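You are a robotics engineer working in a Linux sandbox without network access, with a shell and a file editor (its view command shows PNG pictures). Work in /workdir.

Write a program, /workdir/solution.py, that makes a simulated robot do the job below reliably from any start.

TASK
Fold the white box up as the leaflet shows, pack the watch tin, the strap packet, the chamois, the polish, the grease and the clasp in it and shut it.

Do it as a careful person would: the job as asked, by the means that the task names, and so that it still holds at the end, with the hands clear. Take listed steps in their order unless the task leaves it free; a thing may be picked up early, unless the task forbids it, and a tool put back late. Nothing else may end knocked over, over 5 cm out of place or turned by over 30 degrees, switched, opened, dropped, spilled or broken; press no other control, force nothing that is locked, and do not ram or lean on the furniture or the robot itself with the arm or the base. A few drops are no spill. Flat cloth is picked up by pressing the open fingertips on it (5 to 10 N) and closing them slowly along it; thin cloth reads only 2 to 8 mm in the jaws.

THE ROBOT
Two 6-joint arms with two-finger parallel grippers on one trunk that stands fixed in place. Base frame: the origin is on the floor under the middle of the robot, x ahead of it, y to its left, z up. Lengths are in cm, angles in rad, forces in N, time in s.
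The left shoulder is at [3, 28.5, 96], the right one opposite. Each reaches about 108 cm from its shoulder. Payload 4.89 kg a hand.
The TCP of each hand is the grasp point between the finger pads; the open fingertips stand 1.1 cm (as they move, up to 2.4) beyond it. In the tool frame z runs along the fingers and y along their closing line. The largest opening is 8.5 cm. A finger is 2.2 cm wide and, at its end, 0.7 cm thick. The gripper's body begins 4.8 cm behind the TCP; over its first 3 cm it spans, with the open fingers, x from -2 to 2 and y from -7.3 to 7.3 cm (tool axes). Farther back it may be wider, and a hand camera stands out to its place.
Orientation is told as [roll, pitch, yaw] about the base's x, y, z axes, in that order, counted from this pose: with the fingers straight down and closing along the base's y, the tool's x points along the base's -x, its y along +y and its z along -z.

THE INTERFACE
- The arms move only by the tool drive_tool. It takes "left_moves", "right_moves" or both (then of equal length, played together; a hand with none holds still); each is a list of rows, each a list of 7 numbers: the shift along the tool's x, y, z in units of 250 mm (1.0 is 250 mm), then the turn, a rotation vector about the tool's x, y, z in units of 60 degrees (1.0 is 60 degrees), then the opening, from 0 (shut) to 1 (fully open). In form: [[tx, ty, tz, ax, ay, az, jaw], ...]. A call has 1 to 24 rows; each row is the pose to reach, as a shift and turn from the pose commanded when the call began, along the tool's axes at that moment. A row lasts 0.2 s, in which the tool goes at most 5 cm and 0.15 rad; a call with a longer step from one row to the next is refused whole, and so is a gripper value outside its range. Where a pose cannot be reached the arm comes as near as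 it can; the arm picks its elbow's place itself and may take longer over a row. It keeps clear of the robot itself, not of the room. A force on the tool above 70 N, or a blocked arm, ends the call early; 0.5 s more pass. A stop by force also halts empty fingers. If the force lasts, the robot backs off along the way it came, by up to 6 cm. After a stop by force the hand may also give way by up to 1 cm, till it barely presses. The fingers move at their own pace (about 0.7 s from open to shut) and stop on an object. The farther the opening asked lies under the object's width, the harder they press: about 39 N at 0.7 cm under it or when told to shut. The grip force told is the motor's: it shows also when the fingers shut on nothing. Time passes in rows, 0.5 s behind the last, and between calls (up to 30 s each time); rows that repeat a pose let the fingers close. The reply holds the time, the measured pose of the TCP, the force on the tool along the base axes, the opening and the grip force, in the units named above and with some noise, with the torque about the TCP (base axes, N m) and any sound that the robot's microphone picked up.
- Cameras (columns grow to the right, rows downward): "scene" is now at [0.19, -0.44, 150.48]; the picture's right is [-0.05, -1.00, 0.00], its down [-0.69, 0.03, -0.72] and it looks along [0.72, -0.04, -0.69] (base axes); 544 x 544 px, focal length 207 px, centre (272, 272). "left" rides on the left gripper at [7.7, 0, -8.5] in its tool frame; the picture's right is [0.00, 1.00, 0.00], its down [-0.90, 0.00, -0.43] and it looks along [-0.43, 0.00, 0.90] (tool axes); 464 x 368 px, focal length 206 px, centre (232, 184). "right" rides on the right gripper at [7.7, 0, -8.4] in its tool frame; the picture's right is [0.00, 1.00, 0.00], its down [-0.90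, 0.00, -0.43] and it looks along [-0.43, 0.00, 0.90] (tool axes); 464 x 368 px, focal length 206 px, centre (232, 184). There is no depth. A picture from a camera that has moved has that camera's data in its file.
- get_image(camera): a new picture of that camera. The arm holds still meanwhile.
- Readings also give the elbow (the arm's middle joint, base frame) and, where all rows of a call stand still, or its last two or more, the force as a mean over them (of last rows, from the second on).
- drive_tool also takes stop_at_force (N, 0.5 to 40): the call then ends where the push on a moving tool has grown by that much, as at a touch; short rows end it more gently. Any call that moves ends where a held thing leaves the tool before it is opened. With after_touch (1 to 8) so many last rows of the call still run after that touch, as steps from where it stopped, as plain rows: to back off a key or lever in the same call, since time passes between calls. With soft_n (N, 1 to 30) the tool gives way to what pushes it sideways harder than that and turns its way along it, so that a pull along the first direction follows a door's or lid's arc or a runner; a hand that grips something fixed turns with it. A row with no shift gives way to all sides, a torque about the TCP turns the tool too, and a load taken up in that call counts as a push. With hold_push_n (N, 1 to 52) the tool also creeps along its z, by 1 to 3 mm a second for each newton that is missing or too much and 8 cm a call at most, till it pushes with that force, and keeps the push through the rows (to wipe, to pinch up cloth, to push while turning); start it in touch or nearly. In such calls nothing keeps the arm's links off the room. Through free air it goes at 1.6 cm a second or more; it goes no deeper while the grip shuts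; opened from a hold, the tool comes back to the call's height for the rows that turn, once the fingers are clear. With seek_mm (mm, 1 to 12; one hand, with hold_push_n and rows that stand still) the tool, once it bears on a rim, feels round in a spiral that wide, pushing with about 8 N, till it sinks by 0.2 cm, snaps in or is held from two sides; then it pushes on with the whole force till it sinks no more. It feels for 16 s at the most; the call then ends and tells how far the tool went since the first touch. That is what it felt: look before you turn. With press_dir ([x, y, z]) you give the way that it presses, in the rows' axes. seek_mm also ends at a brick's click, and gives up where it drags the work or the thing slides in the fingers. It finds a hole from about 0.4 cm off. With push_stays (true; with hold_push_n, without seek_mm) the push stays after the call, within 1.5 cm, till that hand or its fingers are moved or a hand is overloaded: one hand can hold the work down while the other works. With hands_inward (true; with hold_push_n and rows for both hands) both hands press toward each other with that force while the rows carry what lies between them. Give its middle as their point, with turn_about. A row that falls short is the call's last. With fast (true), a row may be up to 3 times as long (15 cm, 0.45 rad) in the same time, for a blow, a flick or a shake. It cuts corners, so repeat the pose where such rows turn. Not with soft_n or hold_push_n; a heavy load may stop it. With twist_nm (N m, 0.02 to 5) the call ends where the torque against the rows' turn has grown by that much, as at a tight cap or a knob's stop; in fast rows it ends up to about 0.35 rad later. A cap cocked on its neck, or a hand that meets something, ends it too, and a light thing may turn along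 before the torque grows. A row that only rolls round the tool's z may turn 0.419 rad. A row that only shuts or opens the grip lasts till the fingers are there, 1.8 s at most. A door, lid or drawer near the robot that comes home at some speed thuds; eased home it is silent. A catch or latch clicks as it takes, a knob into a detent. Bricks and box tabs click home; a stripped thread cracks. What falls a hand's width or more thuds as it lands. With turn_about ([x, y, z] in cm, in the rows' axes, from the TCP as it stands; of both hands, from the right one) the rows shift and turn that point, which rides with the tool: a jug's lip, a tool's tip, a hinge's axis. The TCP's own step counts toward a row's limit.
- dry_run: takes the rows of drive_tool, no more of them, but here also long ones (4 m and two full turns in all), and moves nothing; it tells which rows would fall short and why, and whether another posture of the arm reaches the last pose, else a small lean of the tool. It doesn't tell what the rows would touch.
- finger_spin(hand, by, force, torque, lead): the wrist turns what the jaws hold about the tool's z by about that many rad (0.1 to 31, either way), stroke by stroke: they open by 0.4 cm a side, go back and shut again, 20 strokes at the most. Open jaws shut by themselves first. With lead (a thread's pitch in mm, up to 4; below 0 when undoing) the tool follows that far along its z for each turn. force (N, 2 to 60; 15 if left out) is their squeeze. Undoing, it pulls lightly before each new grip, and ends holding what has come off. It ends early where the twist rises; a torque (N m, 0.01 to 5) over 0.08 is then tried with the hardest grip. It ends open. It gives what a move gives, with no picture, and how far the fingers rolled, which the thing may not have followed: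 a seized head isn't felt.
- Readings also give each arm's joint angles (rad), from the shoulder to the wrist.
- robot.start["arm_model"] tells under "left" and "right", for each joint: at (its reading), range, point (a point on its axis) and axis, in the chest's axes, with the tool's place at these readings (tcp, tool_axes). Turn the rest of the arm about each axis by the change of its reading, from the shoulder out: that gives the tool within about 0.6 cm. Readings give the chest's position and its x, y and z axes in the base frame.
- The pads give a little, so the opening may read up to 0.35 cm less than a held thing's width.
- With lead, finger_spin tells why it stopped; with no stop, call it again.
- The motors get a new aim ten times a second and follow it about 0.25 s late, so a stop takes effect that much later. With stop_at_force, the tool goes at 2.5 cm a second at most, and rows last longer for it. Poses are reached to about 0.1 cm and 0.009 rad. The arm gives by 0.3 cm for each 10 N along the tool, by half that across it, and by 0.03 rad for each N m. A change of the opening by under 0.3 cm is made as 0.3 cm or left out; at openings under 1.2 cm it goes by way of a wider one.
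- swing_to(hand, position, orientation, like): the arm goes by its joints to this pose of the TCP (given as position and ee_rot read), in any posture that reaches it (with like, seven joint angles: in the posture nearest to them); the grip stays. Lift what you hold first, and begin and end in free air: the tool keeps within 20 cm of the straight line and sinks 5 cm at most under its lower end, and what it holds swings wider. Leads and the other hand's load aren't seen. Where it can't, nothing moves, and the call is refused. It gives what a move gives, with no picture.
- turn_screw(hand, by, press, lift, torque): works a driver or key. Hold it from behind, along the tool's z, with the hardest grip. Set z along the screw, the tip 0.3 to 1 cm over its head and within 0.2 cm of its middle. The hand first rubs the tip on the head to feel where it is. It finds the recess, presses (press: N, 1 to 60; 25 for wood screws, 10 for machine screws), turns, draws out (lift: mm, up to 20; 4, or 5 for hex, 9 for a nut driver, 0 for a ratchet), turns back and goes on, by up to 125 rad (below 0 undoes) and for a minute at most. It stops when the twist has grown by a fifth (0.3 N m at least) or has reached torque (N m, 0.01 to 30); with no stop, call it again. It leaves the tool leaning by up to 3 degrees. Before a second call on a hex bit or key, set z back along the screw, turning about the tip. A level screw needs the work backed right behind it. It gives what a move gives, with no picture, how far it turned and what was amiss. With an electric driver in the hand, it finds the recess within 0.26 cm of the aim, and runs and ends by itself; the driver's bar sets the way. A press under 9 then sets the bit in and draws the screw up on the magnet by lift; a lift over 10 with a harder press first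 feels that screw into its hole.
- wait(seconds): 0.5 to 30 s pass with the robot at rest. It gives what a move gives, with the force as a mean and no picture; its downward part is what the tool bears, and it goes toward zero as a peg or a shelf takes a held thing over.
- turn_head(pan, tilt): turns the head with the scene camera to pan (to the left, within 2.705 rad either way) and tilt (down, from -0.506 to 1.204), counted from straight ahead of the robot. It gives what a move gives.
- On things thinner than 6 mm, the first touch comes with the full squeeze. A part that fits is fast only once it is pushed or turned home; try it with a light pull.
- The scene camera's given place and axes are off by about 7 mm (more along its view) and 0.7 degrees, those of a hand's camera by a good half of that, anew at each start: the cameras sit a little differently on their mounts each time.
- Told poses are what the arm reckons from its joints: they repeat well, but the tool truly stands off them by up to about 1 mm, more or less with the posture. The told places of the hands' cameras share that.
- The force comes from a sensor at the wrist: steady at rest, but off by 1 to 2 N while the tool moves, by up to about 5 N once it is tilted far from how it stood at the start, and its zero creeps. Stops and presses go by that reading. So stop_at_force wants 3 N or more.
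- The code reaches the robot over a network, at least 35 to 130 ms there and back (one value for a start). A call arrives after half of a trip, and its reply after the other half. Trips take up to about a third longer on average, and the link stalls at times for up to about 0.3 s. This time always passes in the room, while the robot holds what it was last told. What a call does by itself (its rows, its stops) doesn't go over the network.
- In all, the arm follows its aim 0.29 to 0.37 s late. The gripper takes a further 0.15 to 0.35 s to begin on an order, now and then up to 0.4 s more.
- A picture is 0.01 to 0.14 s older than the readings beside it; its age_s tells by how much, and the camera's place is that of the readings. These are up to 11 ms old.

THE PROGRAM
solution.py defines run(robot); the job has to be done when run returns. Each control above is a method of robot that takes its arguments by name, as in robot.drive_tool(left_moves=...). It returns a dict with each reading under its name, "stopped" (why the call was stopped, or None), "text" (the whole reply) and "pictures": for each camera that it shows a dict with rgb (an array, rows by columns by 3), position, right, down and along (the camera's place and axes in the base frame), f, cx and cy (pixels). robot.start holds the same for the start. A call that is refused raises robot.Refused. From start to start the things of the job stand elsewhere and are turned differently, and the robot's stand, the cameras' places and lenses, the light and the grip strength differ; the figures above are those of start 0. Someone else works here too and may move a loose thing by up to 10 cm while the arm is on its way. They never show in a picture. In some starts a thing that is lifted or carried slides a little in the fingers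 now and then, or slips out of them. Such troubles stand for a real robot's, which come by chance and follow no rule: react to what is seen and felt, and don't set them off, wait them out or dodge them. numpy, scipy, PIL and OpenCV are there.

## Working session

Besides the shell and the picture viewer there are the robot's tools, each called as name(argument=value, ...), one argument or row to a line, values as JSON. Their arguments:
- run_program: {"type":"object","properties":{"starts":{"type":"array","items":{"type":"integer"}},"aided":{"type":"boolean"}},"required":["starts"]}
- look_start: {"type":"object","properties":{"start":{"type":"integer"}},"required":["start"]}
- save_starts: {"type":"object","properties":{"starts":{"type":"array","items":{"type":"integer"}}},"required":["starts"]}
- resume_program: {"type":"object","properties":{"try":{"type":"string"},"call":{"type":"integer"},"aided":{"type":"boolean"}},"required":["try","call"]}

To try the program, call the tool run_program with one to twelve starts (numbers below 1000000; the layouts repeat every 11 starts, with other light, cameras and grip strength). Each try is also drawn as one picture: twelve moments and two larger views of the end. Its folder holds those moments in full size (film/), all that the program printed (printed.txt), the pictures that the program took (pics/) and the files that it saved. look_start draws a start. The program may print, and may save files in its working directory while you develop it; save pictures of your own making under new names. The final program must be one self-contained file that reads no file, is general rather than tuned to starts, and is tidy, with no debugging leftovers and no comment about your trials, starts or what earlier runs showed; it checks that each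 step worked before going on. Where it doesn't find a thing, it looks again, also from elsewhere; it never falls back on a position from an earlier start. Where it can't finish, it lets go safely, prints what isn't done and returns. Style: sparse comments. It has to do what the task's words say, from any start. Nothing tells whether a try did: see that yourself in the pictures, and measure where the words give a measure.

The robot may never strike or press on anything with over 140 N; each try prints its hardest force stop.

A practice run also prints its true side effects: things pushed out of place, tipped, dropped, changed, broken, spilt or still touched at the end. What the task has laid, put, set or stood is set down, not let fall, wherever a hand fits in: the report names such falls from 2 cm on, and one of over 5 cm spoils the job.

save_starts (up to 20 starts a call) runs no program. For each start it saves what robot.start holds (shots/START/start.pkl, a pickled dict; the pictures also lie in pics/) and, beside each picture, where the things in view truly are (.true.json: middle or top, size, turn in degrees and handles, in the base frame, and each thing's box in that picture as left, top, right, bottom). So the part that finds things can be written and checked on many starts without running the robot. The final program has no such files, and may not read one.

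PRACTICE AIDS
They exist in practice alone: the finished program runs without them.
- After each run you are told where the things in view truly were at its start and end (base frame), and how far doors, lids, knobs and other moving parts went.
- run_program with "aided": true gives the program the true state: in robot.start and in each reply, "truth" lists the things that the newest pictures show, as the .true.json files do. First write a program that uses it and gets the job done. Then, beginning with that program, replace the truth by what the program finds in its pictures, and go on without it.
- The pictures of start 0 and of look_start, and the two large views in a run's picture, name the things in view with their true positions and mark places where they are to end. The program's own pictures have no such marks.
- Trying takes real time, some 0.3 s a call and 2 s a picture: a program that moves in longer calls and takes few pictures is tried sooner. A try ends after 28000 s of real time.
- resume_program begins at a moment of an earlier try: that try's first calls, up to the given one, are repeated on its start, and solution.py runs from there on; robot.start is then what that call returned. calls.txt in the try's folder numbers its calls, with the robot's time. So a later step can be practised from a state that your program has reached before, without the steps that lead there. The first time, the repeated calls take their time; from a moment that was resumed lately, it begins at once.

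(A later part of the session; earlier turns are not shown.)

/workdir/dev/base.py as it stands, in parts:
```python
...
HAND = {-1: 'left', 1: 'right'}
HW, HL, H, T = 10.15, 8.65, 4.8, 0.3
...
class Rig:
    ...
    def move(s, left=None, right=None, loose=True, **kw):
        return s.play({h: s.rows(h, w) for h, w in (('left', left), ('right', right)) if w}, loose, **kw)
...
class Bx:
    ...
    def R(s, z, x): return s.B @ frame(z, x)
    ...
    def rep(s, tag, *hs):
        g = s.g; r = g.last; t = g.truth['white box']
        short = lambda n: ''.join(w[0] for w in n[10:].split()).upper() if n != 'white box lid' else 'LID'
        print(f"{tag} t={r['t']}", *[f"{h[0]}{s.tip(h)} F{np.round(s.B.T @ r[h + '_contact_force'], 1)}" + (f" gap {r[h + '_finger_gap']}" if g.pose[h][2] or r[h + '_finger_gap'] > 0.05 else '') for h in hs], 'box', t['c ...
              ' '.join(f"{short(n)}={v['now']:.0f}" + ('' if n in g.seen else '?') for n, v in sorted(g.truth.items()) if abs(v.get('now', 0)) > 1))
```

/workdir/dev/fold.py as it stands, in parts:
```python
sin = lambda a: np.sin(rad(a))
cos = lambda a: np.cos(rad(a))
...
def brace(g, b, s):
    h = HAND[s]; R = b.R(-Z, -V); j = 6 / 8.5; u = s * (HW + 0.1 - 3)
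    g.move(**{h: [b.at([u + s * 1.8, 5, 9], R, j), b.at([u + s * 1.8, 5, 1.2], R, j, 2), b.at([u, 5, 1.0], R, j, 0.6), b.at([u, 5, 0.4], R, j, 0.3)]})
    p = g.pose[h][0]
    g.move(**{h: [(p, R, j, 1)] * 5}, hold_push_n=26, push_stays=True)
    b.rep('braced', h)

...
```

```bash
cd /workdir; ls; cat mk.sh; cat dev/base.py; cat dev/fold.py
```

```text
dev
mk.sh
pics
runs
shots
solution.py
start0
tmp
#!/bin/sh
cd /workdir; cat dev/base.py dev/guard.py dev/fold.py "$@" > solution.py
import numpy as np, cv2, pickle, json
from scipy.spatial.transform import Rotation as Rot
np.set_printoptions(suppress=True, precision=2, linewidth=200)
R0 = np.diag([-1.0, 1.0, -1.0])
rad = np.radians
def rpy2R(e): return Rot.from_euler('xyz', e).as_matrix() @ R0
def rv(v): return Rot.from_rotvec(np.asarray(v, float)).as_matrix()
def frame(z, x):
    z = np.array(z, float); z /= np.linalg.norm(z)
    x = np.array(x, float); x -= z * (x @ z); x /= np.linalg.norm(x)
    return np.column_stack([x, np.cross(z, x), z])
def reach(jaw):
    y = 3.7 - 4.27 * (1 - jaw)
    return 1.1 + np.sqrt(5.75 ** 2 - y * y) - 4.4
HAND = {-1: 'left', 1: 'right'}
HW, HL, H, T = 10.15, 8.65, 4.8, 0.3

class Abort(Exception): pass

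class Rig:
    def __init__(s, robot):
        s.r = robot; s.last = robot.start; s.pose = {}; s.truth = {}; s.note(robot.start)
        if 'white box' not in s.truth: s.pic('scene')
        for h in ('left', 'right'):
            s.sync(h, min(1, s.last[h + '_finger_gap'] / 8.5))
    def note(s, r):
        s.seen = [t['name'] for t in r.get('truth', [])]
        for t in r.get('truth', []): s.truth[t['name']] = t
    def meas(s, h): return np.array(s.last[h + '_position'], float), rpy2R(s.last[h + '_ee_rot'])
    def sync(s, h, jaw=None):
        s.pose[h] = (*s.meas(h), s.pose[h][2] if jaw is None else jaw)
    def play(s, paths, loose=False, **kw):
        n = max(len(p) for p in paths.values()); i = 0
        paths = {h: list(p) + [p[-1]] * (n - len(p)) for h, p in paths.items()}
        while i < n:
            args = {}
            for h, p in paths.items():
                p = p[i:i + 24]
                p0, Q, _ = s.pose[h]
                args[h + '_moves'] = [list(map(float, [*(Q.T @ (a - p0) / 25), *(Rot.from_matrix(Q.T @ R).as_rotvec() / (np.pi / 3)), j])) for a, R, j in p]
                s.pose[h] = p[-1]
            s.last = s.r.drive_tool(**args, **kw); s.note(s.last)
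            known = ('t:', 'left', 'right', 'chest', 'head', 'stopped in row', 'stops so far')
            extra = [l for l in s.last['text'].split('\n') if l and (not l.startswith(known) or 'short' in l)]
            if extra: print('TEXT', extra)
            why = s.last['stopped']
            if why:
                for h in paths: s.sync(h)
                if 'left the tool' in why and loose:
                    k = i + int(why.split()[3]) - 1; print('(left the tool)')
                    return s.move(**{h: [(a, R, j, 4.5) for a, R, j in p[k:]] for h, p in paths.items()}, loose=True, **kw)
                if 'as was asked' not in why: raise Abort(why[:200])
                break
            if 'hold_push_n' in kw:
                for h in paths: s.sync(h)
            bad = [h for h in paths if np.linalg.norm(s.pose[h][0] - s.meas(h)[0]) > 2.0 or Rot.from_matrix(s.pose[h][1].T @ s.meas(h)[1]).magnitude() > 0.08]
            if bad: raise Abort(f'SHORT {bad} {[s.meas(h)[0] - s.pose[h][0] for h in bad]}')
            i += 24
        return s.last
    def rows(s, h, ways):
        out = []; p0, Q, j0 = s.pose[h]
        for p, R, j, step in ways:
            R = Q if R is None else R; j = j0 if j is None else j; p = np.array(p, float)
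            w = Rot.from_matrix(R @ Q.T).as_rotvec()
            n = max(1, int(np.ceil(max(np.linalg.norm(p - p0) / step, np.linalg.norm(w) / 0.14) - 1e-6)))
            out += [(p0 + (p - p0) * k / n, rv(w * k / n) @ Q, j) for k in range(1, n + 1)]
            p0, Q, j0 = p, R, j
        return out
    def move(s, left=None, right=None, loose=True, **kw):
        return s.play({h: s.rows(h, w) for h, w in (('left', left), ('right', right)) if w}, loose, **kw)
    def pic(s, cam, name=None):
        r = s.r.get_image(camera=cam); s.note(r)
        p = r['pictures'][cam]
        if name: pickle.dump((p, r.get('truth')), open(name + '.pkl', 'wb'))
        return p
    def wait(s, t): s.last = s.r.wait(seconds=t); s.note(s.last)

class Bx:
    def __init__(s, g):
        s.g = g; s.upd()
    def upd(s):
        if s.g.r.fake and hasattr(s, 'O'): return
        t = s.g.truth['white box']; c = t['centre']; yaw = rad(t['yaw'])
        for n in ('front wall', 'back wall'):
            if 'white box ' + n in s.g.seen:
                a = np.array(s.g.truth['white box ' + n]['axis']) * (1 if n == 'back wall' else -1)
                if abs(a[2]) < 0.02: yaw = (yaw + np.unwrap([yaw, np.arctan2(a[1], a[0])])[1]) / 2; break
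        s.yaw = yaw; s.B = rv([0, 0, yaw]); s.O = np.array([c[0], c[1], 74.0])
    def R(s, z, x): return s.B @ frame(z, x)
    def W(s, p): return s.O + s.B @ np.array(p, float)
    def at(s, p, R, jaw=0, step=4.5, off=(0, 0)):
        return (s.W(p) - R @ [off[0], off[1], reach(jaw)], R, jaw, step)
    def tip(s, h):
        p, R = s.g.meas(h)
        return s.B.T @ (p + R[:, 2] * reach(s.g.pose[h][2]) - s.O)
    def rep(s, tag, *hs):
        g = s.g; r = g.last; t = g.truth['white box']
        short = lambda n: ''.join(w[0] for w in n[10:].split()).upper() if n != 'white box lid' else 'LID'
        print(f"{tag} t={r['t']}", *[f"{h[0]}{s.tip(h)} F{np.round(s.B.T @ r[h + '_contact_force'], 1)}" + (f" gap {r[h + '_finger_gap']}" if g.pose[h][2] or r[h + '_finger_gap'] > 0.05 else '') for h in hs], 'box', t['centre'], t['yaw'], t['tilt'] or '',
              ' '.join(f"{short(n)}={v['now']:.0f}" + ('' if n in g.seen else '?') for n, v in sorted(g.truth.items()) if abs(v.get('now', 0)) > 1))

sin = lambda a: np.sin(rad(a))
cos = lambda a: np.cos(rad(a))
U, V, Z = np.eye(3)
def lift(g, h, dz=8, jaw=None):
    p, R, j = g.pose[h]
    return (p + [0, 0, dz], R, j if jaw is None else jaw, 4.5)
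def setbox(g, b, O, yaw):
    if g.r.fake: b.O, b.B, b.yaw = np.array(O, float), rv([0, 0, yaw]), yaw

def hold_R(h, tilt=15, turn=0):
    k = 1 if h == 'left' else -1
    return rv([0, 0, turn]) @ frame([0, -k * sin(tilt), -cos(tilt)], [0, k, 0])
def holder(b, h, u, v, dz=0.5):
    R = hold_R(h, turn=(b.yaw + np.pi / 4) % (np.pi / 2) - np.pi / 4); z = T + 0.2
    return [b.at([u, v, 9], R), b.at([u, v, z + 0.6], R, step=3), b.at([u, v, z - dz], R, step=0.5)]

def pull_to_edge(g, b, s, edge, vf):
    h = HAND[-s]; R = hold_R(h)
    c = [0, 1, 0.5]
    g.move(**{h: [b.at(np.add(c, [0, 0, 9]), R), b.at(np.add(c, [0, 0, 1]), R), b.at(c, R, step=0.4)]})
    for k in range(3):
        d = np.array([edge - 3.6 - b.W([s * 15.05, vf, 0])[0], 0, 0])
        if abs(d[0]) < 0.7: break
        p = g.pose[h][0]
        g.move(**{h: [(p, R, 0, 1)] * 3 + [(p + d * 1.08, R, 0, 0.8)]}, hold_push_n=8)
        setbox(g, b, b.O + d, b.yaw); g.pic('scene'); b.upd(); b.rep('pulled', h)
    off_card(g, h, 2)

def side_pt(s, a, r, v): return [s * (HW + r * cos(a) + 0.15 * sin(a)), v, 0.15 + r * sin(a) - 0.15 * cos(a)]

def off_card(g, h, dz=9):
    g.move(**{h: [lift(g, h, dz)]}); g.sync(h)

def fold_side(g, b, s, v, top=172):
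    h = HAND[s]; off = (-1.1, 0)
    def at(a, step):
        t = np.clip((150 - a) * 0.6, 0, 30); R = b.R([-s * sin(t), 0, -cos(t)], [s, 0, 0])
        return b.at(side_pt(s, a, np.interp(a, [60, 110], [3.7, 4.2]), np.interp(a, [50, 120], [v, 1.5])), R, off=off, step=step)
    R = at(0, 1)[1]
    w = [b.at([s * 17, v, 9], R, off=off), b.at([s * 17, v, 1], R, off=off)]
    w += [b.at([s * 16.5, v, -1.5], R, off=off, step=1.5), b.at([s * 15.3, v, -2], R, off=off, step=1), b.at([s * 14.2, v, -1], R, off=off, step=1)]
    w += [at(a, 1.4) for a in np.arange(0, 131, 10)] + [at(a, 1) for a in np.linspace(135, top, 7)]
    g.move(**{h: w}); b.rep('side top', h)
    g.move(**{h: [at(a, 1.4) for a in (160, 150, 140, 130, 120, 110, 100, 93, 86, 79, 72, 60)] + [b.at([s * 14.5, 1.5, 9], R)]})
    g.pic('scene'); b.rep('side free')

def ang(g, name, default):
    return default if g.r.fake else g.truth['white box ' + name]['now']

def turn_blank(g, b, s, goal, a):
    h, o = HAND[s], HAND[-s]
    up = np.array([s * cos(a), 0, sin(a)]); R = b.R(-up, -V); root = np.array([s * HW, 4, 0.15])
    g.move(**{h: [b.at(root + up * 9, R, 0.4), b.at(root + up * 2.0, R, 0.4, step=2)]})
    p = b.at(root + up * 2.0, R, 0.4)[0]
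    g.move(**{h: [(p, R, 0, 1)]}); b.rep('pinch', h)
    g.move(**{o: [lift(g, o, 10), (b.O + [-3, s * 30, 14], None, 0, 4.5)]}); g.sync(o)
    dy = (-np.pi / 2 - b.yaw + np.pi) % (2 * np.pi) - np.pi
    rows = []; n = 20; rel = b.B.T @ (p - b.O)
    for k in range(n + 2):
        f = np.clip(k / n, 0, 1); Q = rv([0, 0, dy * f]); O = b.O + (np.r_[goal, 74.0] - b.O) * min(1, f * 1.5)
        rows.append((O + Q @ b.B @ rel + Z * (0.25 if k <= n else 0), Q @ R, 0))
    g.play({h: rows}); setbox(g, b, O, -np.pi / 2)
    p, R, _ = g.pose[h]
    g.move(**{h: [(p, R, 0.3, 1)]})
    g.move(**{h: [(p - R[:, 2] * 7, R, 0.3, 3)]})
    g.pic('scene'); b.upd(); b.rep('turned')

def hold(g, b, h, u, v, high=True):
    w = holder(b, h, u, v, -0.1)
    g.move(**{h: w if high else w[1:]})
    p, R, j = g.pose[h]
    g.move(**{h: [(p, R, 0, 1)] * 5}, hold_push_n=26, push_stays=True)
    b.rep('held', h)

def fold_ear(g, b, s, e, gap, a0=-50):
    h = HAND[s]
    out = U * s; al = V * e
    R = b.R(-Z, -V)
    root = np.array([s * (HW + 0.3), e * 8.2, 2.0])
    def pt(a, r=3.6, gap=0):
        d = al * cos(a) - out * sin(a); n = out * cos(a) + al * sin(a)
        return root + d * r + n * (0.15 + gap) + out * (3.8 + 0.38 * np.clip(3 * cos(a), -1, 1)) + al * 1.1 * np.clip(3 * sin(a), -1, 1)
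    j = 0.8
    w = [b.at(pt(a0, gap=1.5) + Z * 7, R, j), b.at(pt(a0, gap=1.5), R, j)] + [b.at(pt(a), R, j, step=1.8) for a in np.linspace(a0, 135, 12)]
    c = np.array([s * (HW + 0.15 - gap / 2), e * 5.2, 2.0])
    w += [b.at(c + out * 0.5, R, 0.62, step=1)] + [b.at(c, R, gap / 8.5, step=1)] * 4
    g.move(**{h: w}); b.rep('ear top', h)
    c2 = c + out * 0.3
    g.move(**{h: [b.at(c2, R, 0.45, step=1)] * 2 + [b.at(c2 + Z * 7, R, 0.45, step=2)]})

def dirv(a): return np.array([0, -cos(a), sin(a)])
FH = np.array([0, -HL, 0.15])
def wall_pt(al, be, r):
    return FH + 4.8 * dirv(al) + 0.72 * dirv(al + min(be, 90)) + r * dirv(al + be) - 0.15 * dirv(al + be + 90)

def brace(g, b, s):
    h = HAND[s]; R = b.R(-Z, -V); j = 6 / 8.5; u = s * (HW + 0.1 - 3)
    g.move(**{h: [b.at([u + s * 1.8, 5, 9], R, j), b.at([u + s * 1.8, 5, 1.2], R, j, 2), b.at([u, 5, 1.0], R, j, 0.6), b.at([u, 5, 0.4], R, j, 0.3)]})
    p = g.pose[h][0]
    g.move(**{h: [(p, R, j, 1)] * 5}, hold_push_n=26, push_stays=True)
    b.rep('braced', h)

def roll_wall(g, b, s):
    h = HAND[s]
    def spread(I, psi, tilt, gap=8.5, step=1.0, pitch=0, out=None):
        d = np.array([s * cos(psi), sin(psi), 0]); y = d * cos(tilt) - Z * sin(tilt)
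        x = np.array([s * sin(psi), -cos(psi), 0]); z = -Z * cos(tilt) - d * sin(tilt)
        R = b.R(z * cos(pitch) - x * sin(pitch), x * cos(pitch) + z * sin(pitch))
        I = np.array(I, float)
        if out is not None: I[0] = s * (HW + 0.15 + out) - y[0] * (gap + 0.38) + s * 1.1 * abs(sin(psi))
        return b.at(I + y * (gap / 2 + 0.38), R, gap / 8.5, step)
    def front(al, be, r, tilt): return wall_pt(al, be, r) - 1.15 * V + Z * 0.38 * sin(tilt)
    def tilt_for(z): return np.degrees(np.arcsin(np.clip((z - 3.4) / 8.9, 0.1, 0.62)))
    u = s * 2.5
    w = [spread([u, -22.5, 9], 0, 0, step=4.5, pitch=30), spread([u, -22.5, -2], 0, 0, step=3, pitch=30), spread([u, -19.2, -1.9], 0, 0, pitch=30)]
    for a in range(0, 73, 9):
        f = a / 72; I = front(a, 0, 3.6, 0) - Z * 0.55 * (1 - f); I[0] = u
        w.append(spread(I, 25 * f, 36 * f, step=1.6, pitch=30 * (1 - f), out=2.0))
    w.append(spread(front(80, 0, 3.6, 36), 27, 36, out=1.5))
    w.append(spread(front(84, 0, 3.6, 36), 27, 36, out=-0.1, step=0.4))
    g.move(**{h: w}); g.pic('scene'); b.rep('wall 84', h)
    for bs in ((0, 10, 20, 30), (40, 50, 60), (70, 80, 90)):
        w = []
        for be in bs:
            I = front(90, be, np.interp(be, [0, 30, 60, 90], [3.6, 4.0, 4.3, 5.2]), 25); t = tilt_for(I[2])
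            w.append(spread(I, np.interp(be, [0, 50], [27, 0]), t, out=-0.1, step=0.4))
        g.move(**{h: w}); g.pic('scene'); b.rep(f'roll {be}', h)
    g.pic(HAND[-s], 'roof'); g.pic(h, 'roof2')
    I[0] = s * (HW + 0.05 - 8.88 * cos(t)); I = I + [0, 0.2, -0.35]
    w = [spread(I, 0, t, step=0.3), spread(I, 0, -6)] + [spread(I, psi, -6) for psi in (-30, -60, -90)] + [spread(I, -90, 15)]
    g.move(**{h: w}); g.pic('scene'); b.rep('turned', h)
    u = I[0]
    def pair(be, r=3.5, step=0.4):
        P = wall_pt(90, be, r) - dirv(180 + be) * 0.38; P[0] = u
        N = np.array([u, -HL - 0.55, min(3.3, P[2] - max(0, 160 - be) * 0.015)])
        d = P - N; L = np.linalg.norm(d)
        return spread(P, -90, np.degrees(np.arcsin(d[2] / L)), L - 0.76, step)
    for bs in ((95, 95, 95, 100, 110, 120), (135, 150), (160, 170)):
        w = [pair(be) for be in bs]
        g.move(**{h: w + w[-1:] * 2}); g.pic('scene'); b.rep(f'roll {bs[-1]}', h)
    R = b.R(-Z, [-s, 0, 0])
    g.move(**{h: [b.at([u, -8.29, 1.0], R, 0.16, 0.3)] * 3}); b.rep('pre', h)
    g.move(**{h: [(g.pose[h][0], R, 0.0, 0.3)] * 5}); b.rep('pinch', h)
    g.move(**{h: [(g.pose[h][0], R, 0.3, 0.3)] * 4 + [lift(g, h, 8, 0.3)]}); g.pic('scene'); b.rep('let go', h)
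    g.pic(h, 'done1'); g.pic(HAND[-s], 'done2')

LAY = {(76, -7): (59, -4), (79, -3): (59, -4), (82, -6): (63, 0), (79, -10): (59, 0), (81, -9): (59, -8), (78, 0): (63, 0), (79, -6): (59, -2), (80, -16): (59, -15), (82, 1): (59, 2), (79, -12): (63, -8), (75, -19): (59, -15)}
def layout(b):
    k = min(LAY, key=lambda k: np.hypot(*(b.O[:2] - k)))
    return list(LAY).index(k), *LAY[k]
def run(robot):
    try: job(Rig(Guard(robot)))
    except Abort as e: print('ABORT', e)
```

```bash
cd /workdir; cat dev/guard.py; cat dev/fake.py; cat dev/t1.py; cat dev/t2.py; ls runs; cat tmp/show.py
```

```text
AM = {'left': {'at': [0.22201, 0.49009, 0.0, 1.38754, 1.87623, 1.57132, 0.22131], 'range': [[-2.96706, 2.96706], [-1.65806, 1.95477], [0.0, 0.0], [0.03491, 2.86234], [-1.15192, 4.76475], [-2.96706, 2.96706], [-3.05433, 3.05433]], 'point': [[6.0, 42.0, 0.0], [2.96, 28.54, 0.0], [2.96, 28.54, 0.0], [25.36, 36.91, 37.5], [61.81, 28.68, 25.65], [59.02, 16.29, 25.65], [68.76, 14.1, 15.63]], 'axis': [[0.0, 0.0, -1.0], [0.2202, 0.9755, 0.0], [0.0, 0.0, 0.0], [0.2202, 0.9755, 0.0], [-0.2202, -0.9755, 0.0], [0.9755, -0.2202, -0.0015], [0.0014, -0.0008, 1.0]], 'slides': [False, False, False, False, False, False, False], 'tcp': [68.74, 14.11, 1.43], 'tool_axes': [[-1.0, 0.0007, 0.0014], [0.0007, 1.0, 0.0008], [-0.0014, 0.0008, -1.0]]}, 'right': {'at': [-0.12619, -0.12252, 0.0, 1.91794, 1.79594, 1.57149, -0.12601], 'range': [[-2.96706, 2.96706], [-1.65806, 1.95477], [0.0, 0.0], [0.03491, 2.86234], [-1.15192, 4.76475], [-2.96706, 2.96706], [-3.05433, 3.05433]], 'point': [[6.0, -42.0, 0.0], [7.74, -28.31, 0.0], [7.74, -28.31, 0.0], [0.93, -40.65, 42.18], [38.84, -45.46, 33.45], [40.44, -32.86, 33.45], [50.37, -34.13, 23.46]], 'axis': [[0.0, 0.0, 1.0], [0.1259, 0.992, 0.0], [0.0, 0.0, 0.0], [0.1259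, 0.992, 0.0], [-0.1259, -0.992, 0.0], [-0.992, 0.1259, -0.0006], [0.0005, -0.0008, -1.0]], 'slides': [False, False, False, False, False, False, False], 'tcp': [50.38, -34.14, 9.25], 'tool_axes': [[-1.0, 0.0002, -0.0005], [0.0002, 1.0, -0.0008], [0.0005, -0.0008, -1.0]]}}
IDX = [0, 1, 3, 4, 5, 6]
class Chain:
    def __init__(s, m, chest):
        s.a = np.array([m['axis'][k] for k in IDX], float); s.a /= np.linalg.norm(s.a, axis=1)[:, None]
        s.p = np.array([m['point'][k] for k in IDX], float) + chest
        s.q0 = np.array([m['at'][k] for k in IDX]); s.lo, s.hi = np.array([m['range'][k] for k in IDX]).T
        s.tcp = np.array(m['tcp']) + chest; s.R = Rot.from_matrix(np.array(m['tool_axes']).T).as_matrix()
    def fk(s, q):
        Qs = Rot.from_rotvec(s.a * (q - s.q0)[:, None]).as_matrix()
        R = np.eye(3); t = np.zeros(3); pts = []; axs = []
        for a, p, Q in zip(s.a, s.p, Qs):
            pts.append(R @ p + t); axs.append(R @ a)
            t = R @ (p - Q @ p) + t; R = R @ Q
        return R @ s.tcp + t, R @ s.R, np.array(pts), np.array(axs)
    def ik(s, p, R, q):
        for it in range(40):
            P, Q, pts, axs = s.fk(q)
            e = np.r_[p - P, 30 * Rot.from_matrix(R @ Q.T).as_rotvec()]
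            if np.linalg.norm(e) < 0.03: break
            J = np.vstack([np.cross(axs, P - pts).T, 30 * axs.T])
            dq = np.linalg.solve(J.T @ J + 0.5 * np.eye(6), J.T @ e)
            q = np.clip(q + dq * min(1, 0.3 / np.abs(dq).max()), s.lo, s.hi)
        return q, np.linalg.norm(e)
    def balls(s, q, jaw):
        P, R, pts, axs = s.fk(q); out = []
        def seg(a, b, r, n): out.extend([*(a + (b - a) * f), r] for f in np.linspace(0, 1, n))
        w3 = P - R[:, 2] * 24.2; side = (pts[4] - pts[3]) / np.linalg.norm(pts[4] - pts[3]); d = (w3 - pts[4]) / 10
        seg(pts[2] - side * 3, pts[2] + side * 15, 6.3, 4); seg(pts[2], pts[3], 4.3, 9)
        seg(pts[3] - side * 2, pts[4], 4.2, 5); seg(pts[4] - d * 2.5, w3, 4.2, 5)
        seg(w3 - R[:, 2] * 2.5, P - R[:, 2] * 10.5, 4.0, 6)
        seg(P + R @ [7.7, 0, -10], P + R @ [4, 0, -12], 3.0, 2)
        g = 4.27 * jaw
        for k in (-1, 1):
            seg(P + R @ [0, k * (g + 0.2), reach(jaw) - 0.8], P + R @ [0, k * (g + 0.4), reach(jaw) - 4], 1.1, 4)
            seg(P + R @ [0, k * (g + 1.6), reach(jaw) - 5.3], P + R @ [0, k * (4.2 + 1.2 * jaw), -6.6], 1.9, 3)
        seg(P + R @ [0, -3, -7], P + R @ [0, 3, -7], 2.1, 3)
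        return np.array(out)

class Guard:
    def __init__(s, robot):
        s.r = robot; s.start = robot.start; s.last = robot.start; s.fake = getattr(type(robot), 'fake', False); s.n = 0; s.least = 99
        s.c = {h: Chain(s.start.get('arm_model', AM)[h], np.array(s.start['chest position'])) for h in ('left', 'right')}
    def __getattr__(s, k):
        def f(**kw):
            r = getattr(s.r, k)(**kw)
            if 'left_position' in r: s.last = r
            return r
        return f
    def drive_tool(s, **kw):
        if s.c:
            q = {h: np.array(s.last[h + '_joint angles'])[IDX] for h in s.c}; jaw = {h: s.last[h + '_finger_gap'] / 8.5 for h in s.c}
            base = {h: (np.array(s.last[h + '_position']), rpy2R(s.last[h + '_ee_rot'])) for h in s.c}
            n = len(kw.get('left_moves') or kw['right_moves']); worst = (99,)
            for i in range(n):
                for h in s.c:
                    if h + '_moves' in kw:
                        row = np.array(kw[h + '_moves'][i]); p, R = base[h]; jaw[h] = row[6]
                        old = q[h]
                        q[h], e = s.c[h].ik(p + R @ row[:3] * 25, R @ rv(row[3:6] * np.pi / 3), q[h])
                        if e > 0.5: raise Abort(f'guard: {h} row {i} unreachable {e:.1f} q={q[h]}')
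                        if np.abs(q[h] - old).max() > 0.45: print('guard: fast joint', h, i, q[h] - old)
                A, B = (s.c[h].balls(q[h], jaw[h]) for h in s.c)
                D = np.linalg.norm(A[:, None, :3] - B[None, :, :3], axis=2) - A[:, None, 3] - B[None, :, 3]
                k = np.unravel_index(D.argmin(), D.shape); worst = min(worst, (D.min(), i, A[k[0]], B[k[1]]), key=lambda w: w[0])
            s.least = min(s.least, worst[0])
            if worst[0] < 1.5: print('guard: clearance %.1f row %d' % worst[:2], worst[2], worst[3])
            if worst[0] < -0.5 and not s.fake: raise Abort('guard: arms would collide')
            if s.fake: kw['q'] = q
        s.last = s.r.drive_tool(**kw)
        return s.last
import sys, pickle, copy, numpy as np, importlib.util, json, glob
from scipy.spatial.transform import Rotation as Rot
spec=importlib.util.spec_from_file_location('sol','/workdir/solution.py'); sol=importlib.util.module_from_spec(spec); spec.loader.exec_module(sol)
class Fake:
    fake=True
    def __init__(s,k):
        s.start=pickle.load(open(f'/workdir/shots/{k}/start.pkl','rb'))
        T={}
        for f in glob.glob(f'/workdir/shots/{k}/pics/*.true.json'):
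            d=json.load(open(f))
            for t in (d if isinstance(d,list) else d['things']): T[t['name']]=t
        s.start['truth']=list(T.values()); s.s=dict(s.start); s.s.pop('truth'); s.s['text']=''; s.s['stopped']=None; s.calls=0
    def drive_tool(s,q=None,**kw):
        s.s=dict(s.s); s.calls+=1
        for h in ('left','right'):
            if h+'_moves' in kw:
                rows=np.array(kw[h+'_moves']); assert len(rows)<=24
                d=np.diff(np.vstack([np.zeros(3),rows[:,:3]]),axis=0)*25
                assert np.linalg.norm(d,axis=1).max()<=5.001,'long step'
                Rs=Rot.from_rotvec(np.vstack([np.zeros(3),rows[:,3:6]])*np.pi/3)
                assert (Rs[1:]*Rs[:-1].inv()).magnitude().max()<=0.1501,'long turn'
                p=np.array(s.s[h+'_position']); R=sol.rpy2R(s.s[h+'_ee_rot']); row=rows[-1]
                s.s[h+'_position']=list(p+R@row[:3]*25)
                s.s[h+'_ee_rot']=list(Rot.from_matrix(R@sol.rv(row[3:6]*np.pi/3)@sol.R0).as_euler('xyz'))
                s.s[h+'_finger_gap']=round(row[6]*8.5,2)
                if q: s.s[h+'_joint angles']=list(np.insert(q[h],2,0))
                n=len(rows)
        s.s['t']=round(s.s['t']+0.2*n+0.7,1)
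        return s.s
    def wait(s,seconds): s.s['t']+=seconds; return s.s
    def turn_head(s,**kw): return s.s
    def get_image(s,camera): return {'pictures':s.start['pictures']}
import os; os.chdir('/tmp')
for k in sys.argv[1:]:
    f=Fake(int(k)); print('== start',k); sol.run(f); print('t',f.s['t'],'calls',f.calls)

def tray(g, b, k, edge, y):
    g.r.turn_head(pan=0, tilt=0.9)
    s = -1 if np.cos(b.yaw) > 0 else 1; h, o = HAND[s], HAND[-s]
    vf = 5.5
    g.move(**{h: [(np.array([edge - 3, b.O[1] - s * 30, 95]), frame(-Z, -U), 0, 4.5)]})
    pull_to_edge(g, b, s, edge, vf)
    hold(g, b, o, -s * 4, -5, False)
    fold_side(g, b, s, vf)
    turn_blank(g, b, s, [edge + 3.6, y], 85)
    hold(g, b, h, s * 2.5, 1.5)
    fold_side(g, b, -s, -7)
    for e in (1, -1): fold_ear(g, b, -s, e, 1.2 if e > 0 else 2.2)
    g.pic('scene'); b.upd()
    hold(g, b, o, -s * 5, 3)
    off_card(g, h); g.pic('scene'); b.upd()
    for e in (1, -1): fold_ear(g, b, s, e, 1.2 if e > 0 else 2.2)
    g.pic('scene', 'ears'); b.upd(); b.rep('ears done')
    return s

def job(g):
    b = Bx(g); k, edge, y = layout(b)
    s = tray(g, b, k, edge, y)
    brace(g, b, s); off_card(g, HAND[-s]); g.pic('scene'); b.upd()
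    roll_wall(g, b, -s)

def job(g):
    g.pic('scene'); b = Bx(g); s = -1
    brace(g, b, s); off_card(g, HAND[-s]); g.pic('scene'); b.upd()
    roll_wall(g, b, -s)
002_start0
003_start0
004_start0
005_start0
006_start0
007_start0
008_start0
009_start0
010_start0
010_start1
010_start6
011_start0
012_start6
012_start8
013_start6
013_start8
014_start1
014_start6
015_start1
015_start6
016_start1
016_start6
017_start1
018_start1
import sys, pickle, numpy as np, cv2
def load(f):
    d=pickle.load(open(f,'rb')); return d[0] if isinstance(d,tuple) else d
if __name__=='__main__':
    out=sys.argv[1]; sc=float(sys.argv[2]); cols=int(sys.argv[3]); rot=int(sys.argv[4])
    ims=[]
    for f in sys.argv[5:]:
        im=load(f)['rgb'] if f.endswith('pkl') else cv2.imread(f)[:,:,::-1]
        if rot: im=im[::-1,::-1]
        im=cv2.resize(np.ascontiguousarray(im),None,fx=sc,fy=sc,interpolation=cv2.INTER_CUBIC)
        cv2.putText(im,f.split('/')[-1],(5,18),0,0.55,(255,0,0),2)
        ims.append(im)
    H=max(i.shape[0] for i in ims); W=max(i.shape[1] for i in ims)
    ims=[np.pad(i,((0,H-i.shape[0]),(0,W-i.shape[1]),(0,0))) for i in ims]
    while len(ims)%cols: ims.append(np.zeros_like(ims[0]))
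    cv2.imwrite(out,np.vstack([np.hstack(ims[i:i+cols]) for i in range(0,len(ims),cols)])[:,:,::-1])
```

View /workdir/start0/pics/000_scene.png

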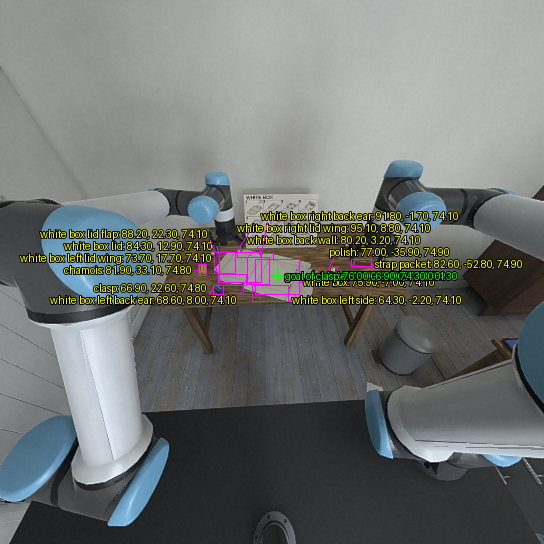

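```bash
cd /workdir; ls runs/018_start1 runs/018_start1/* | head -60; cat runs/018_start1/printed.txt; cat runs/017_start1/printed.txt; ls tmp; ls start0/pics shots/0/pics
```

```text
runs/018_start1/calls.txt
runs/018_start1/film.png
runs/018_start1/printed.txt
runs/018_start1/roll90.pkl
runs/018_start1/solution.py

runs/018_start1:
calls.txt
film
film.png
pics
printed.txt
roll90.pkl
solution.py

runs/018_start1/film:
00_0s.png
01_14s.png
02_36s.png
03_52s.png
04_67s.png
05_83s.png
06_99s.png
07_112s.png
08_122s.png
09_129s.png
10_139s.png
11_144s.png

runs/018_start1/pics:
061_scene.json
061_scene.png
062_scene.json
062_scene.png
067_scene.json
067_scene.png
070_scene.json
070_scene.png
072_scene.json
072_scene.png
074_scene.json
074_scene.png
076_scene.json
076_scene.png
078_scene.json
078_scene.png
079_right.json
079_right.png
081_scene.json
081_scene.png
wall up t=120.4 l[-2.52 -9.12  6.96] F[-0.7 -1.9  0.2] gap 0.72 box [63.9, -4.1, 74.1] -90.0  FW=82 IW=4 LBE=89? LFE=87 LS=77 RFE=88 RS=79 WT=5
fork 58 t=122.1 l[ -2.48 -10.24   6.37] F[-0.1 -0.8  5.9] gap 0.83 box [63.9, -4.1, 74.1] -90.0  FW=69 IW=26 LBE=89? LFE=84 LS=77 RFE=85 RS=79 WT=16
(left the tool)
fork 100 t=125.3 l[ -2.49 -10.97   5.07] F[ 0.2 -5.5  4.2] gap 0.77 box [63.9, -4.1, 74.1] -90.0  FW=64 IW=65 LBE=89? LFE=84 LS=77 RFE=85 RS=79 WT=16
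fork free t=129.1 l[ -2.49 -11.67  11.21] F[ 0.4 -0.6  0.2] gap 2.43 box [63.9, -4.1, 74.1] -90.0  FW=41 IW=32 LBE=89 LFE=84 LS=77? RFE=85 RS=79 WT=5
roll 65/75 t=133.9 l[ -2.46 -10.3    5.79] F[-0.4  0.   4.2] gap 5.28 box [63.9, -4.1, 74.1] -90.0  FW=73 IW=48 LBE=89 LFE=84 LS=77? RFE=85 RS=79 WT=10
roll (72, 104) t=136.5 l[-2.5  -8.19  4.81] F[-5.   1.8  7.6] gap 4.19 box [63.9, -4.1, 74.1] -90.0  FW=84 IW=69 LBE=89? LFE=89 LS=76 RFE=88 RS=79 WT=16
roll (89, 90) t=138.5 l[-2.46 -7.06  4.81] F[-1.6 -0.7  4.7] gap 4.51 box [64.0, -4.1, 74.1] -90.0  FW=94 IW=65 LBE=89? LFE=106 LS=77 RFE=109 RS=79 WT=15
roll (90, 120) t=141.3 l[-2.46 -6.59  4.98] F[-4.   2.5 27.5] gap 4.03 box [64.0, -4.1, 74.1] -90.0  FW=93 IW=78 LBE=89? LFE=106 LS=79 RBE=91 RFE=108 RS=79 WT=12
ABORT SHORT ['left'] [array([ 0.45, -0.05,  2.8 ])]
pulled t=11.6 r[-2.27 -0.09  0.51] F[2.3 1.9 7.6] box [70.0, -2.9, 74.1] -22.0  
pulled t=13.8 r[-2.61 -0.26  0.52] F[2.7 2.4 5.2] box [67.4, -2.9, 74.1] -24.0  
held t=18.0 r[ 4.12 -4.86  0.47] F[-5.2 -9.1 25.2] box [67.5, -2.8, 74.1] -24.0  
side top t=26.3 l[-7.38  1.58  2.  ] F[-15.3   0.6  21.9] box [68.0, -2.7, 74.1] -26.0  LBE=-44 LFE=-44 LS=152
side free t=30.7 box [68.0, -2.7, 74.1] -26.0  LBE=-31 LFE=-31 LS=80
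pinch t=36.2 l[-10.02   3.96   2.15] F[ 6.8 -2.9  0. ] gap 0.32 box [67.8, -2.6, 74.1] -25.0  LBE=-30 LFE=-31? LS=84
turned t=47.9 box [63.5, -4.0, 74.2] -90.0  LBE=-30 LFE=-31 LS=80
held t=53.5 l[-2.44  1.59  0.49] F[-7.  -5.7 25.9] box [63.5, -4.1, 74.1] -90.0  LBE=-31 LFE=-31 LS=80
side top t=62.4 r[7.3  1.52 1.64] F[ 8.6 -3.6 16.1] box [63.6, -4.1, 74.1] -90.0  LBE=-31 LFE=-31 LS=80 RBE=-74 RFE=-74 RS=160
side free t=66.7 box [63.7, -4.1, 74.1] -90.0  LBE=-31 LFE=-31 LS=80 RBE=-36 RFE=-36 RS=82
ear top t=74.6 r[9.8  5.19 1.87] F[ 3.4  1.3 -0.3] gap 1.09 box [63.7, -4.2, 74.1] -90.0  LBE=-31 LFE=-31 LS=80 RBE=172 RFE=-36 RS=95
ear top t=83.8 r[ 9.41 -5.18  1.79] F[ 7.1  0.9 -1.8] gap 2.08 box [63.7, -4.2, 74.1] -90.0  LBE=-31 LFE=-31? LS=80 RBE=91 RFE=157 RS=92
held t=91.5 r[4.95 3.07 0.49] F[ 6.3 -6.1 24.6] box [63.7, -4.2, 74.1] -90.0  LBE=-31 LFE=-31 LS=80 RBE=91? RFE=85 RS=80
ear top t=101.5 l[-9.74  5.23  1.85] F[-3.6 -0.3 -2.5] gap 1.25 box [63.8, -4.2, 74.1] -90.0  LBE=168 LFE=-31 LS=91 RBE=91? RFE=85 RS=80
ear top t=109.8 l[-9.19 -5.18  1.9 ] F[-2.5 -1.6 -2.1] gap 2.27 box [63.8, -4.1, 74.1] -90.0  LBE=89 LFE=154 LS=91 RBE=91? RFE=85 RS=80
ears done t=111.7 box [63.9, -4.1, 74.1] -90.0  LBE=89 LFE=84 LS=77 RBE=91? RFE=85 RS=80
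wall up t=120.3 l[-2.45 -9.19  6.95] F[-1.  -2.2  1.4] gap 0.77 box [63.9, -4.1, 74.1] -90.0  FW=82 IW=4 LBE=89? LFE=87 LS=77 RBE=91? RFE=88 RS=79 WT=5
fork 58 t=122.0 l[ -2.49 -10.3    6.36] F[ 0.5 -0.5  4.7] gap 0.88 box [63.9, -4.1, 74.1] -90.0  FW=69 IW=26 LBE=89? LFE=84 LS=77 RBE=91? RFE=85 RS=79 WT=17
ABORT stopped in row 5 (left hand): the held thing left the tool; the commanded pose is now the measured one
lay.py
m.png
m2.png
mont.py
ortho.py
show.py
top.py
shots/0/pics:
000_left.json
000_left.png
000_left.true.json
000_right.json
000_right.png
000_right.true.json
000_scene.json
000_scene.png
000_scene.true.json

start0/pics:
000_left.json
000_left.png
000_right.json
000_right.png
000_scene.json
000_scene.png
```

View /workdir/runs/018_start1/film.png

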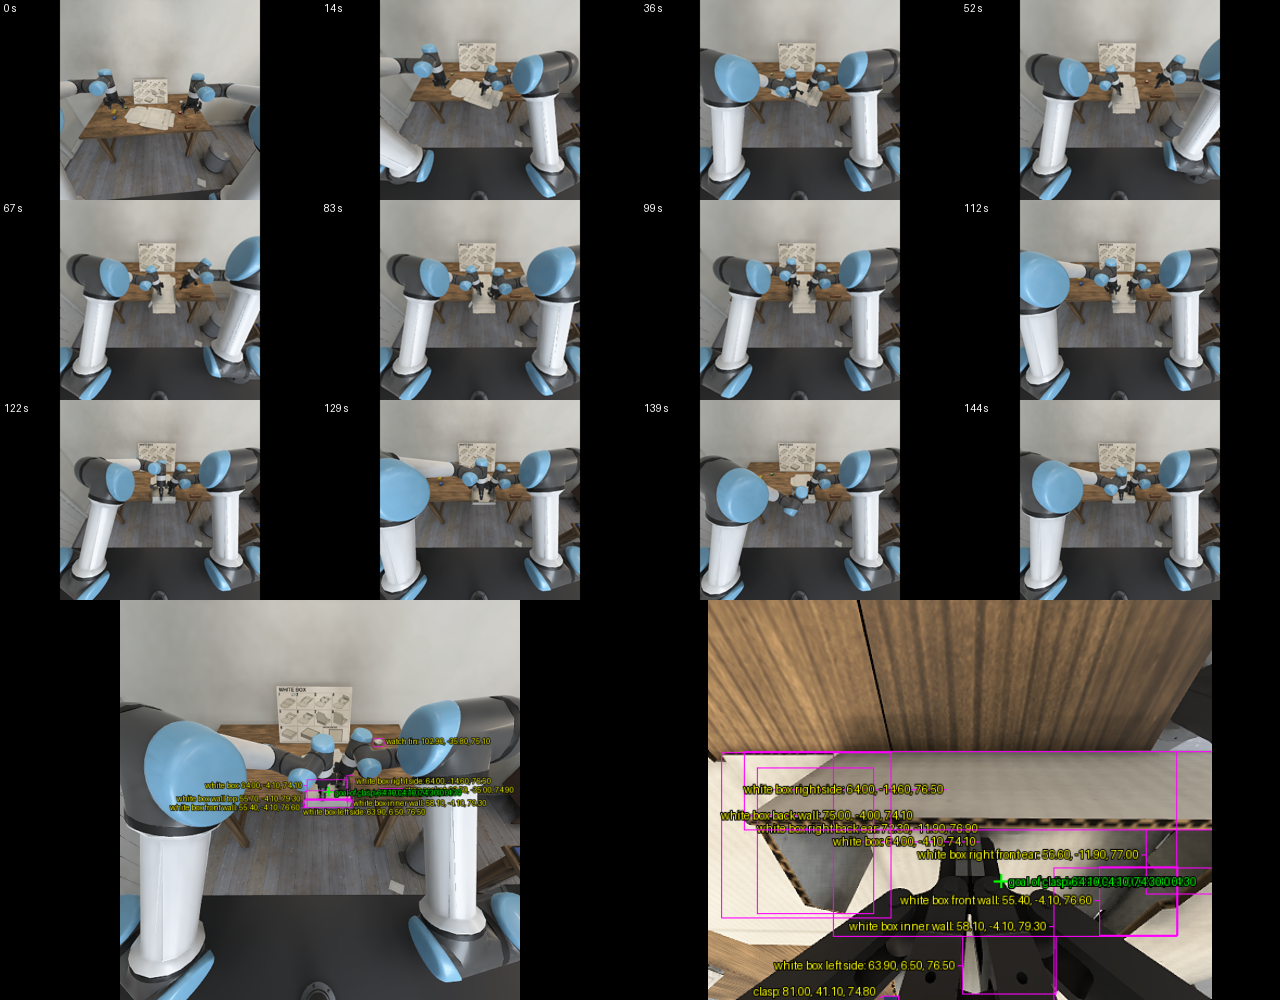

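```bash
cd /workdir; python3 - <<'E'
import re
s=open('dev/fold.py').read()
old=s[s.index("def brace("):s.index("def roll_wall")]
new='''def brace(g, b, s, lean=20):
    h = HAND[s]; R = b.R(-Z * cos(lean) - V * sin(lean), -V); j = 6 / 8.5; u = s * (HW + 0.1 - 3); off = (-1.1, 0)
    at = lambda du, z, step: b.at([u + s * du, 5.5, z], R, j, step, off)
    g.move(**{h: [at(1.8, 9, 4.5), at(1.8, 1.2, 2), at(0, 1.0, 0.6), at(0, 0.4, 0.3)]})
    p = g.pose[h][0]
    g.move(**{h: [(p, R, j, 1)] * 5}, hold_push_n=26, push_stays=True, press_dir=list(R.T @ -Z))
    b.rep('braced', h)

'''
s=s.replace(old,new); open('dev/fold.py','w').write(s)
E
./mk.sh dev/t1.py; python3 dev/fake.py 1 9 2 | grep "^==\|guard\|ABORT\|Error\|^t "; ./mk.sh dev/t2.py
```

```text
== start 1
t 139.4 calls 50
== start 9
t 139.4 calls 50
== start 2
guard: clearance 0.9 row 8 [ 44.43 -18.33 107.67   4.  ] [ 39.36 -20.15 117.52   6.3 ]
guard: clearance 0.6 row 13 [ 68.26  -8.68 101.5    4.2 ] [ 72.44 -16.61 101.52   4.2 ]
guard: clearance 0.6 row 0 [ 68.05  -8.8  102.35   4.2 ] [ 72.44 -16.61 101.52   4.2 ]
guard: clearance 1.2 row 11 [ 66.74 -15.66  95.41   3.  ] [ 72.44 -16.61 101.52   4.2 ]
t 140.8 calls 50
```

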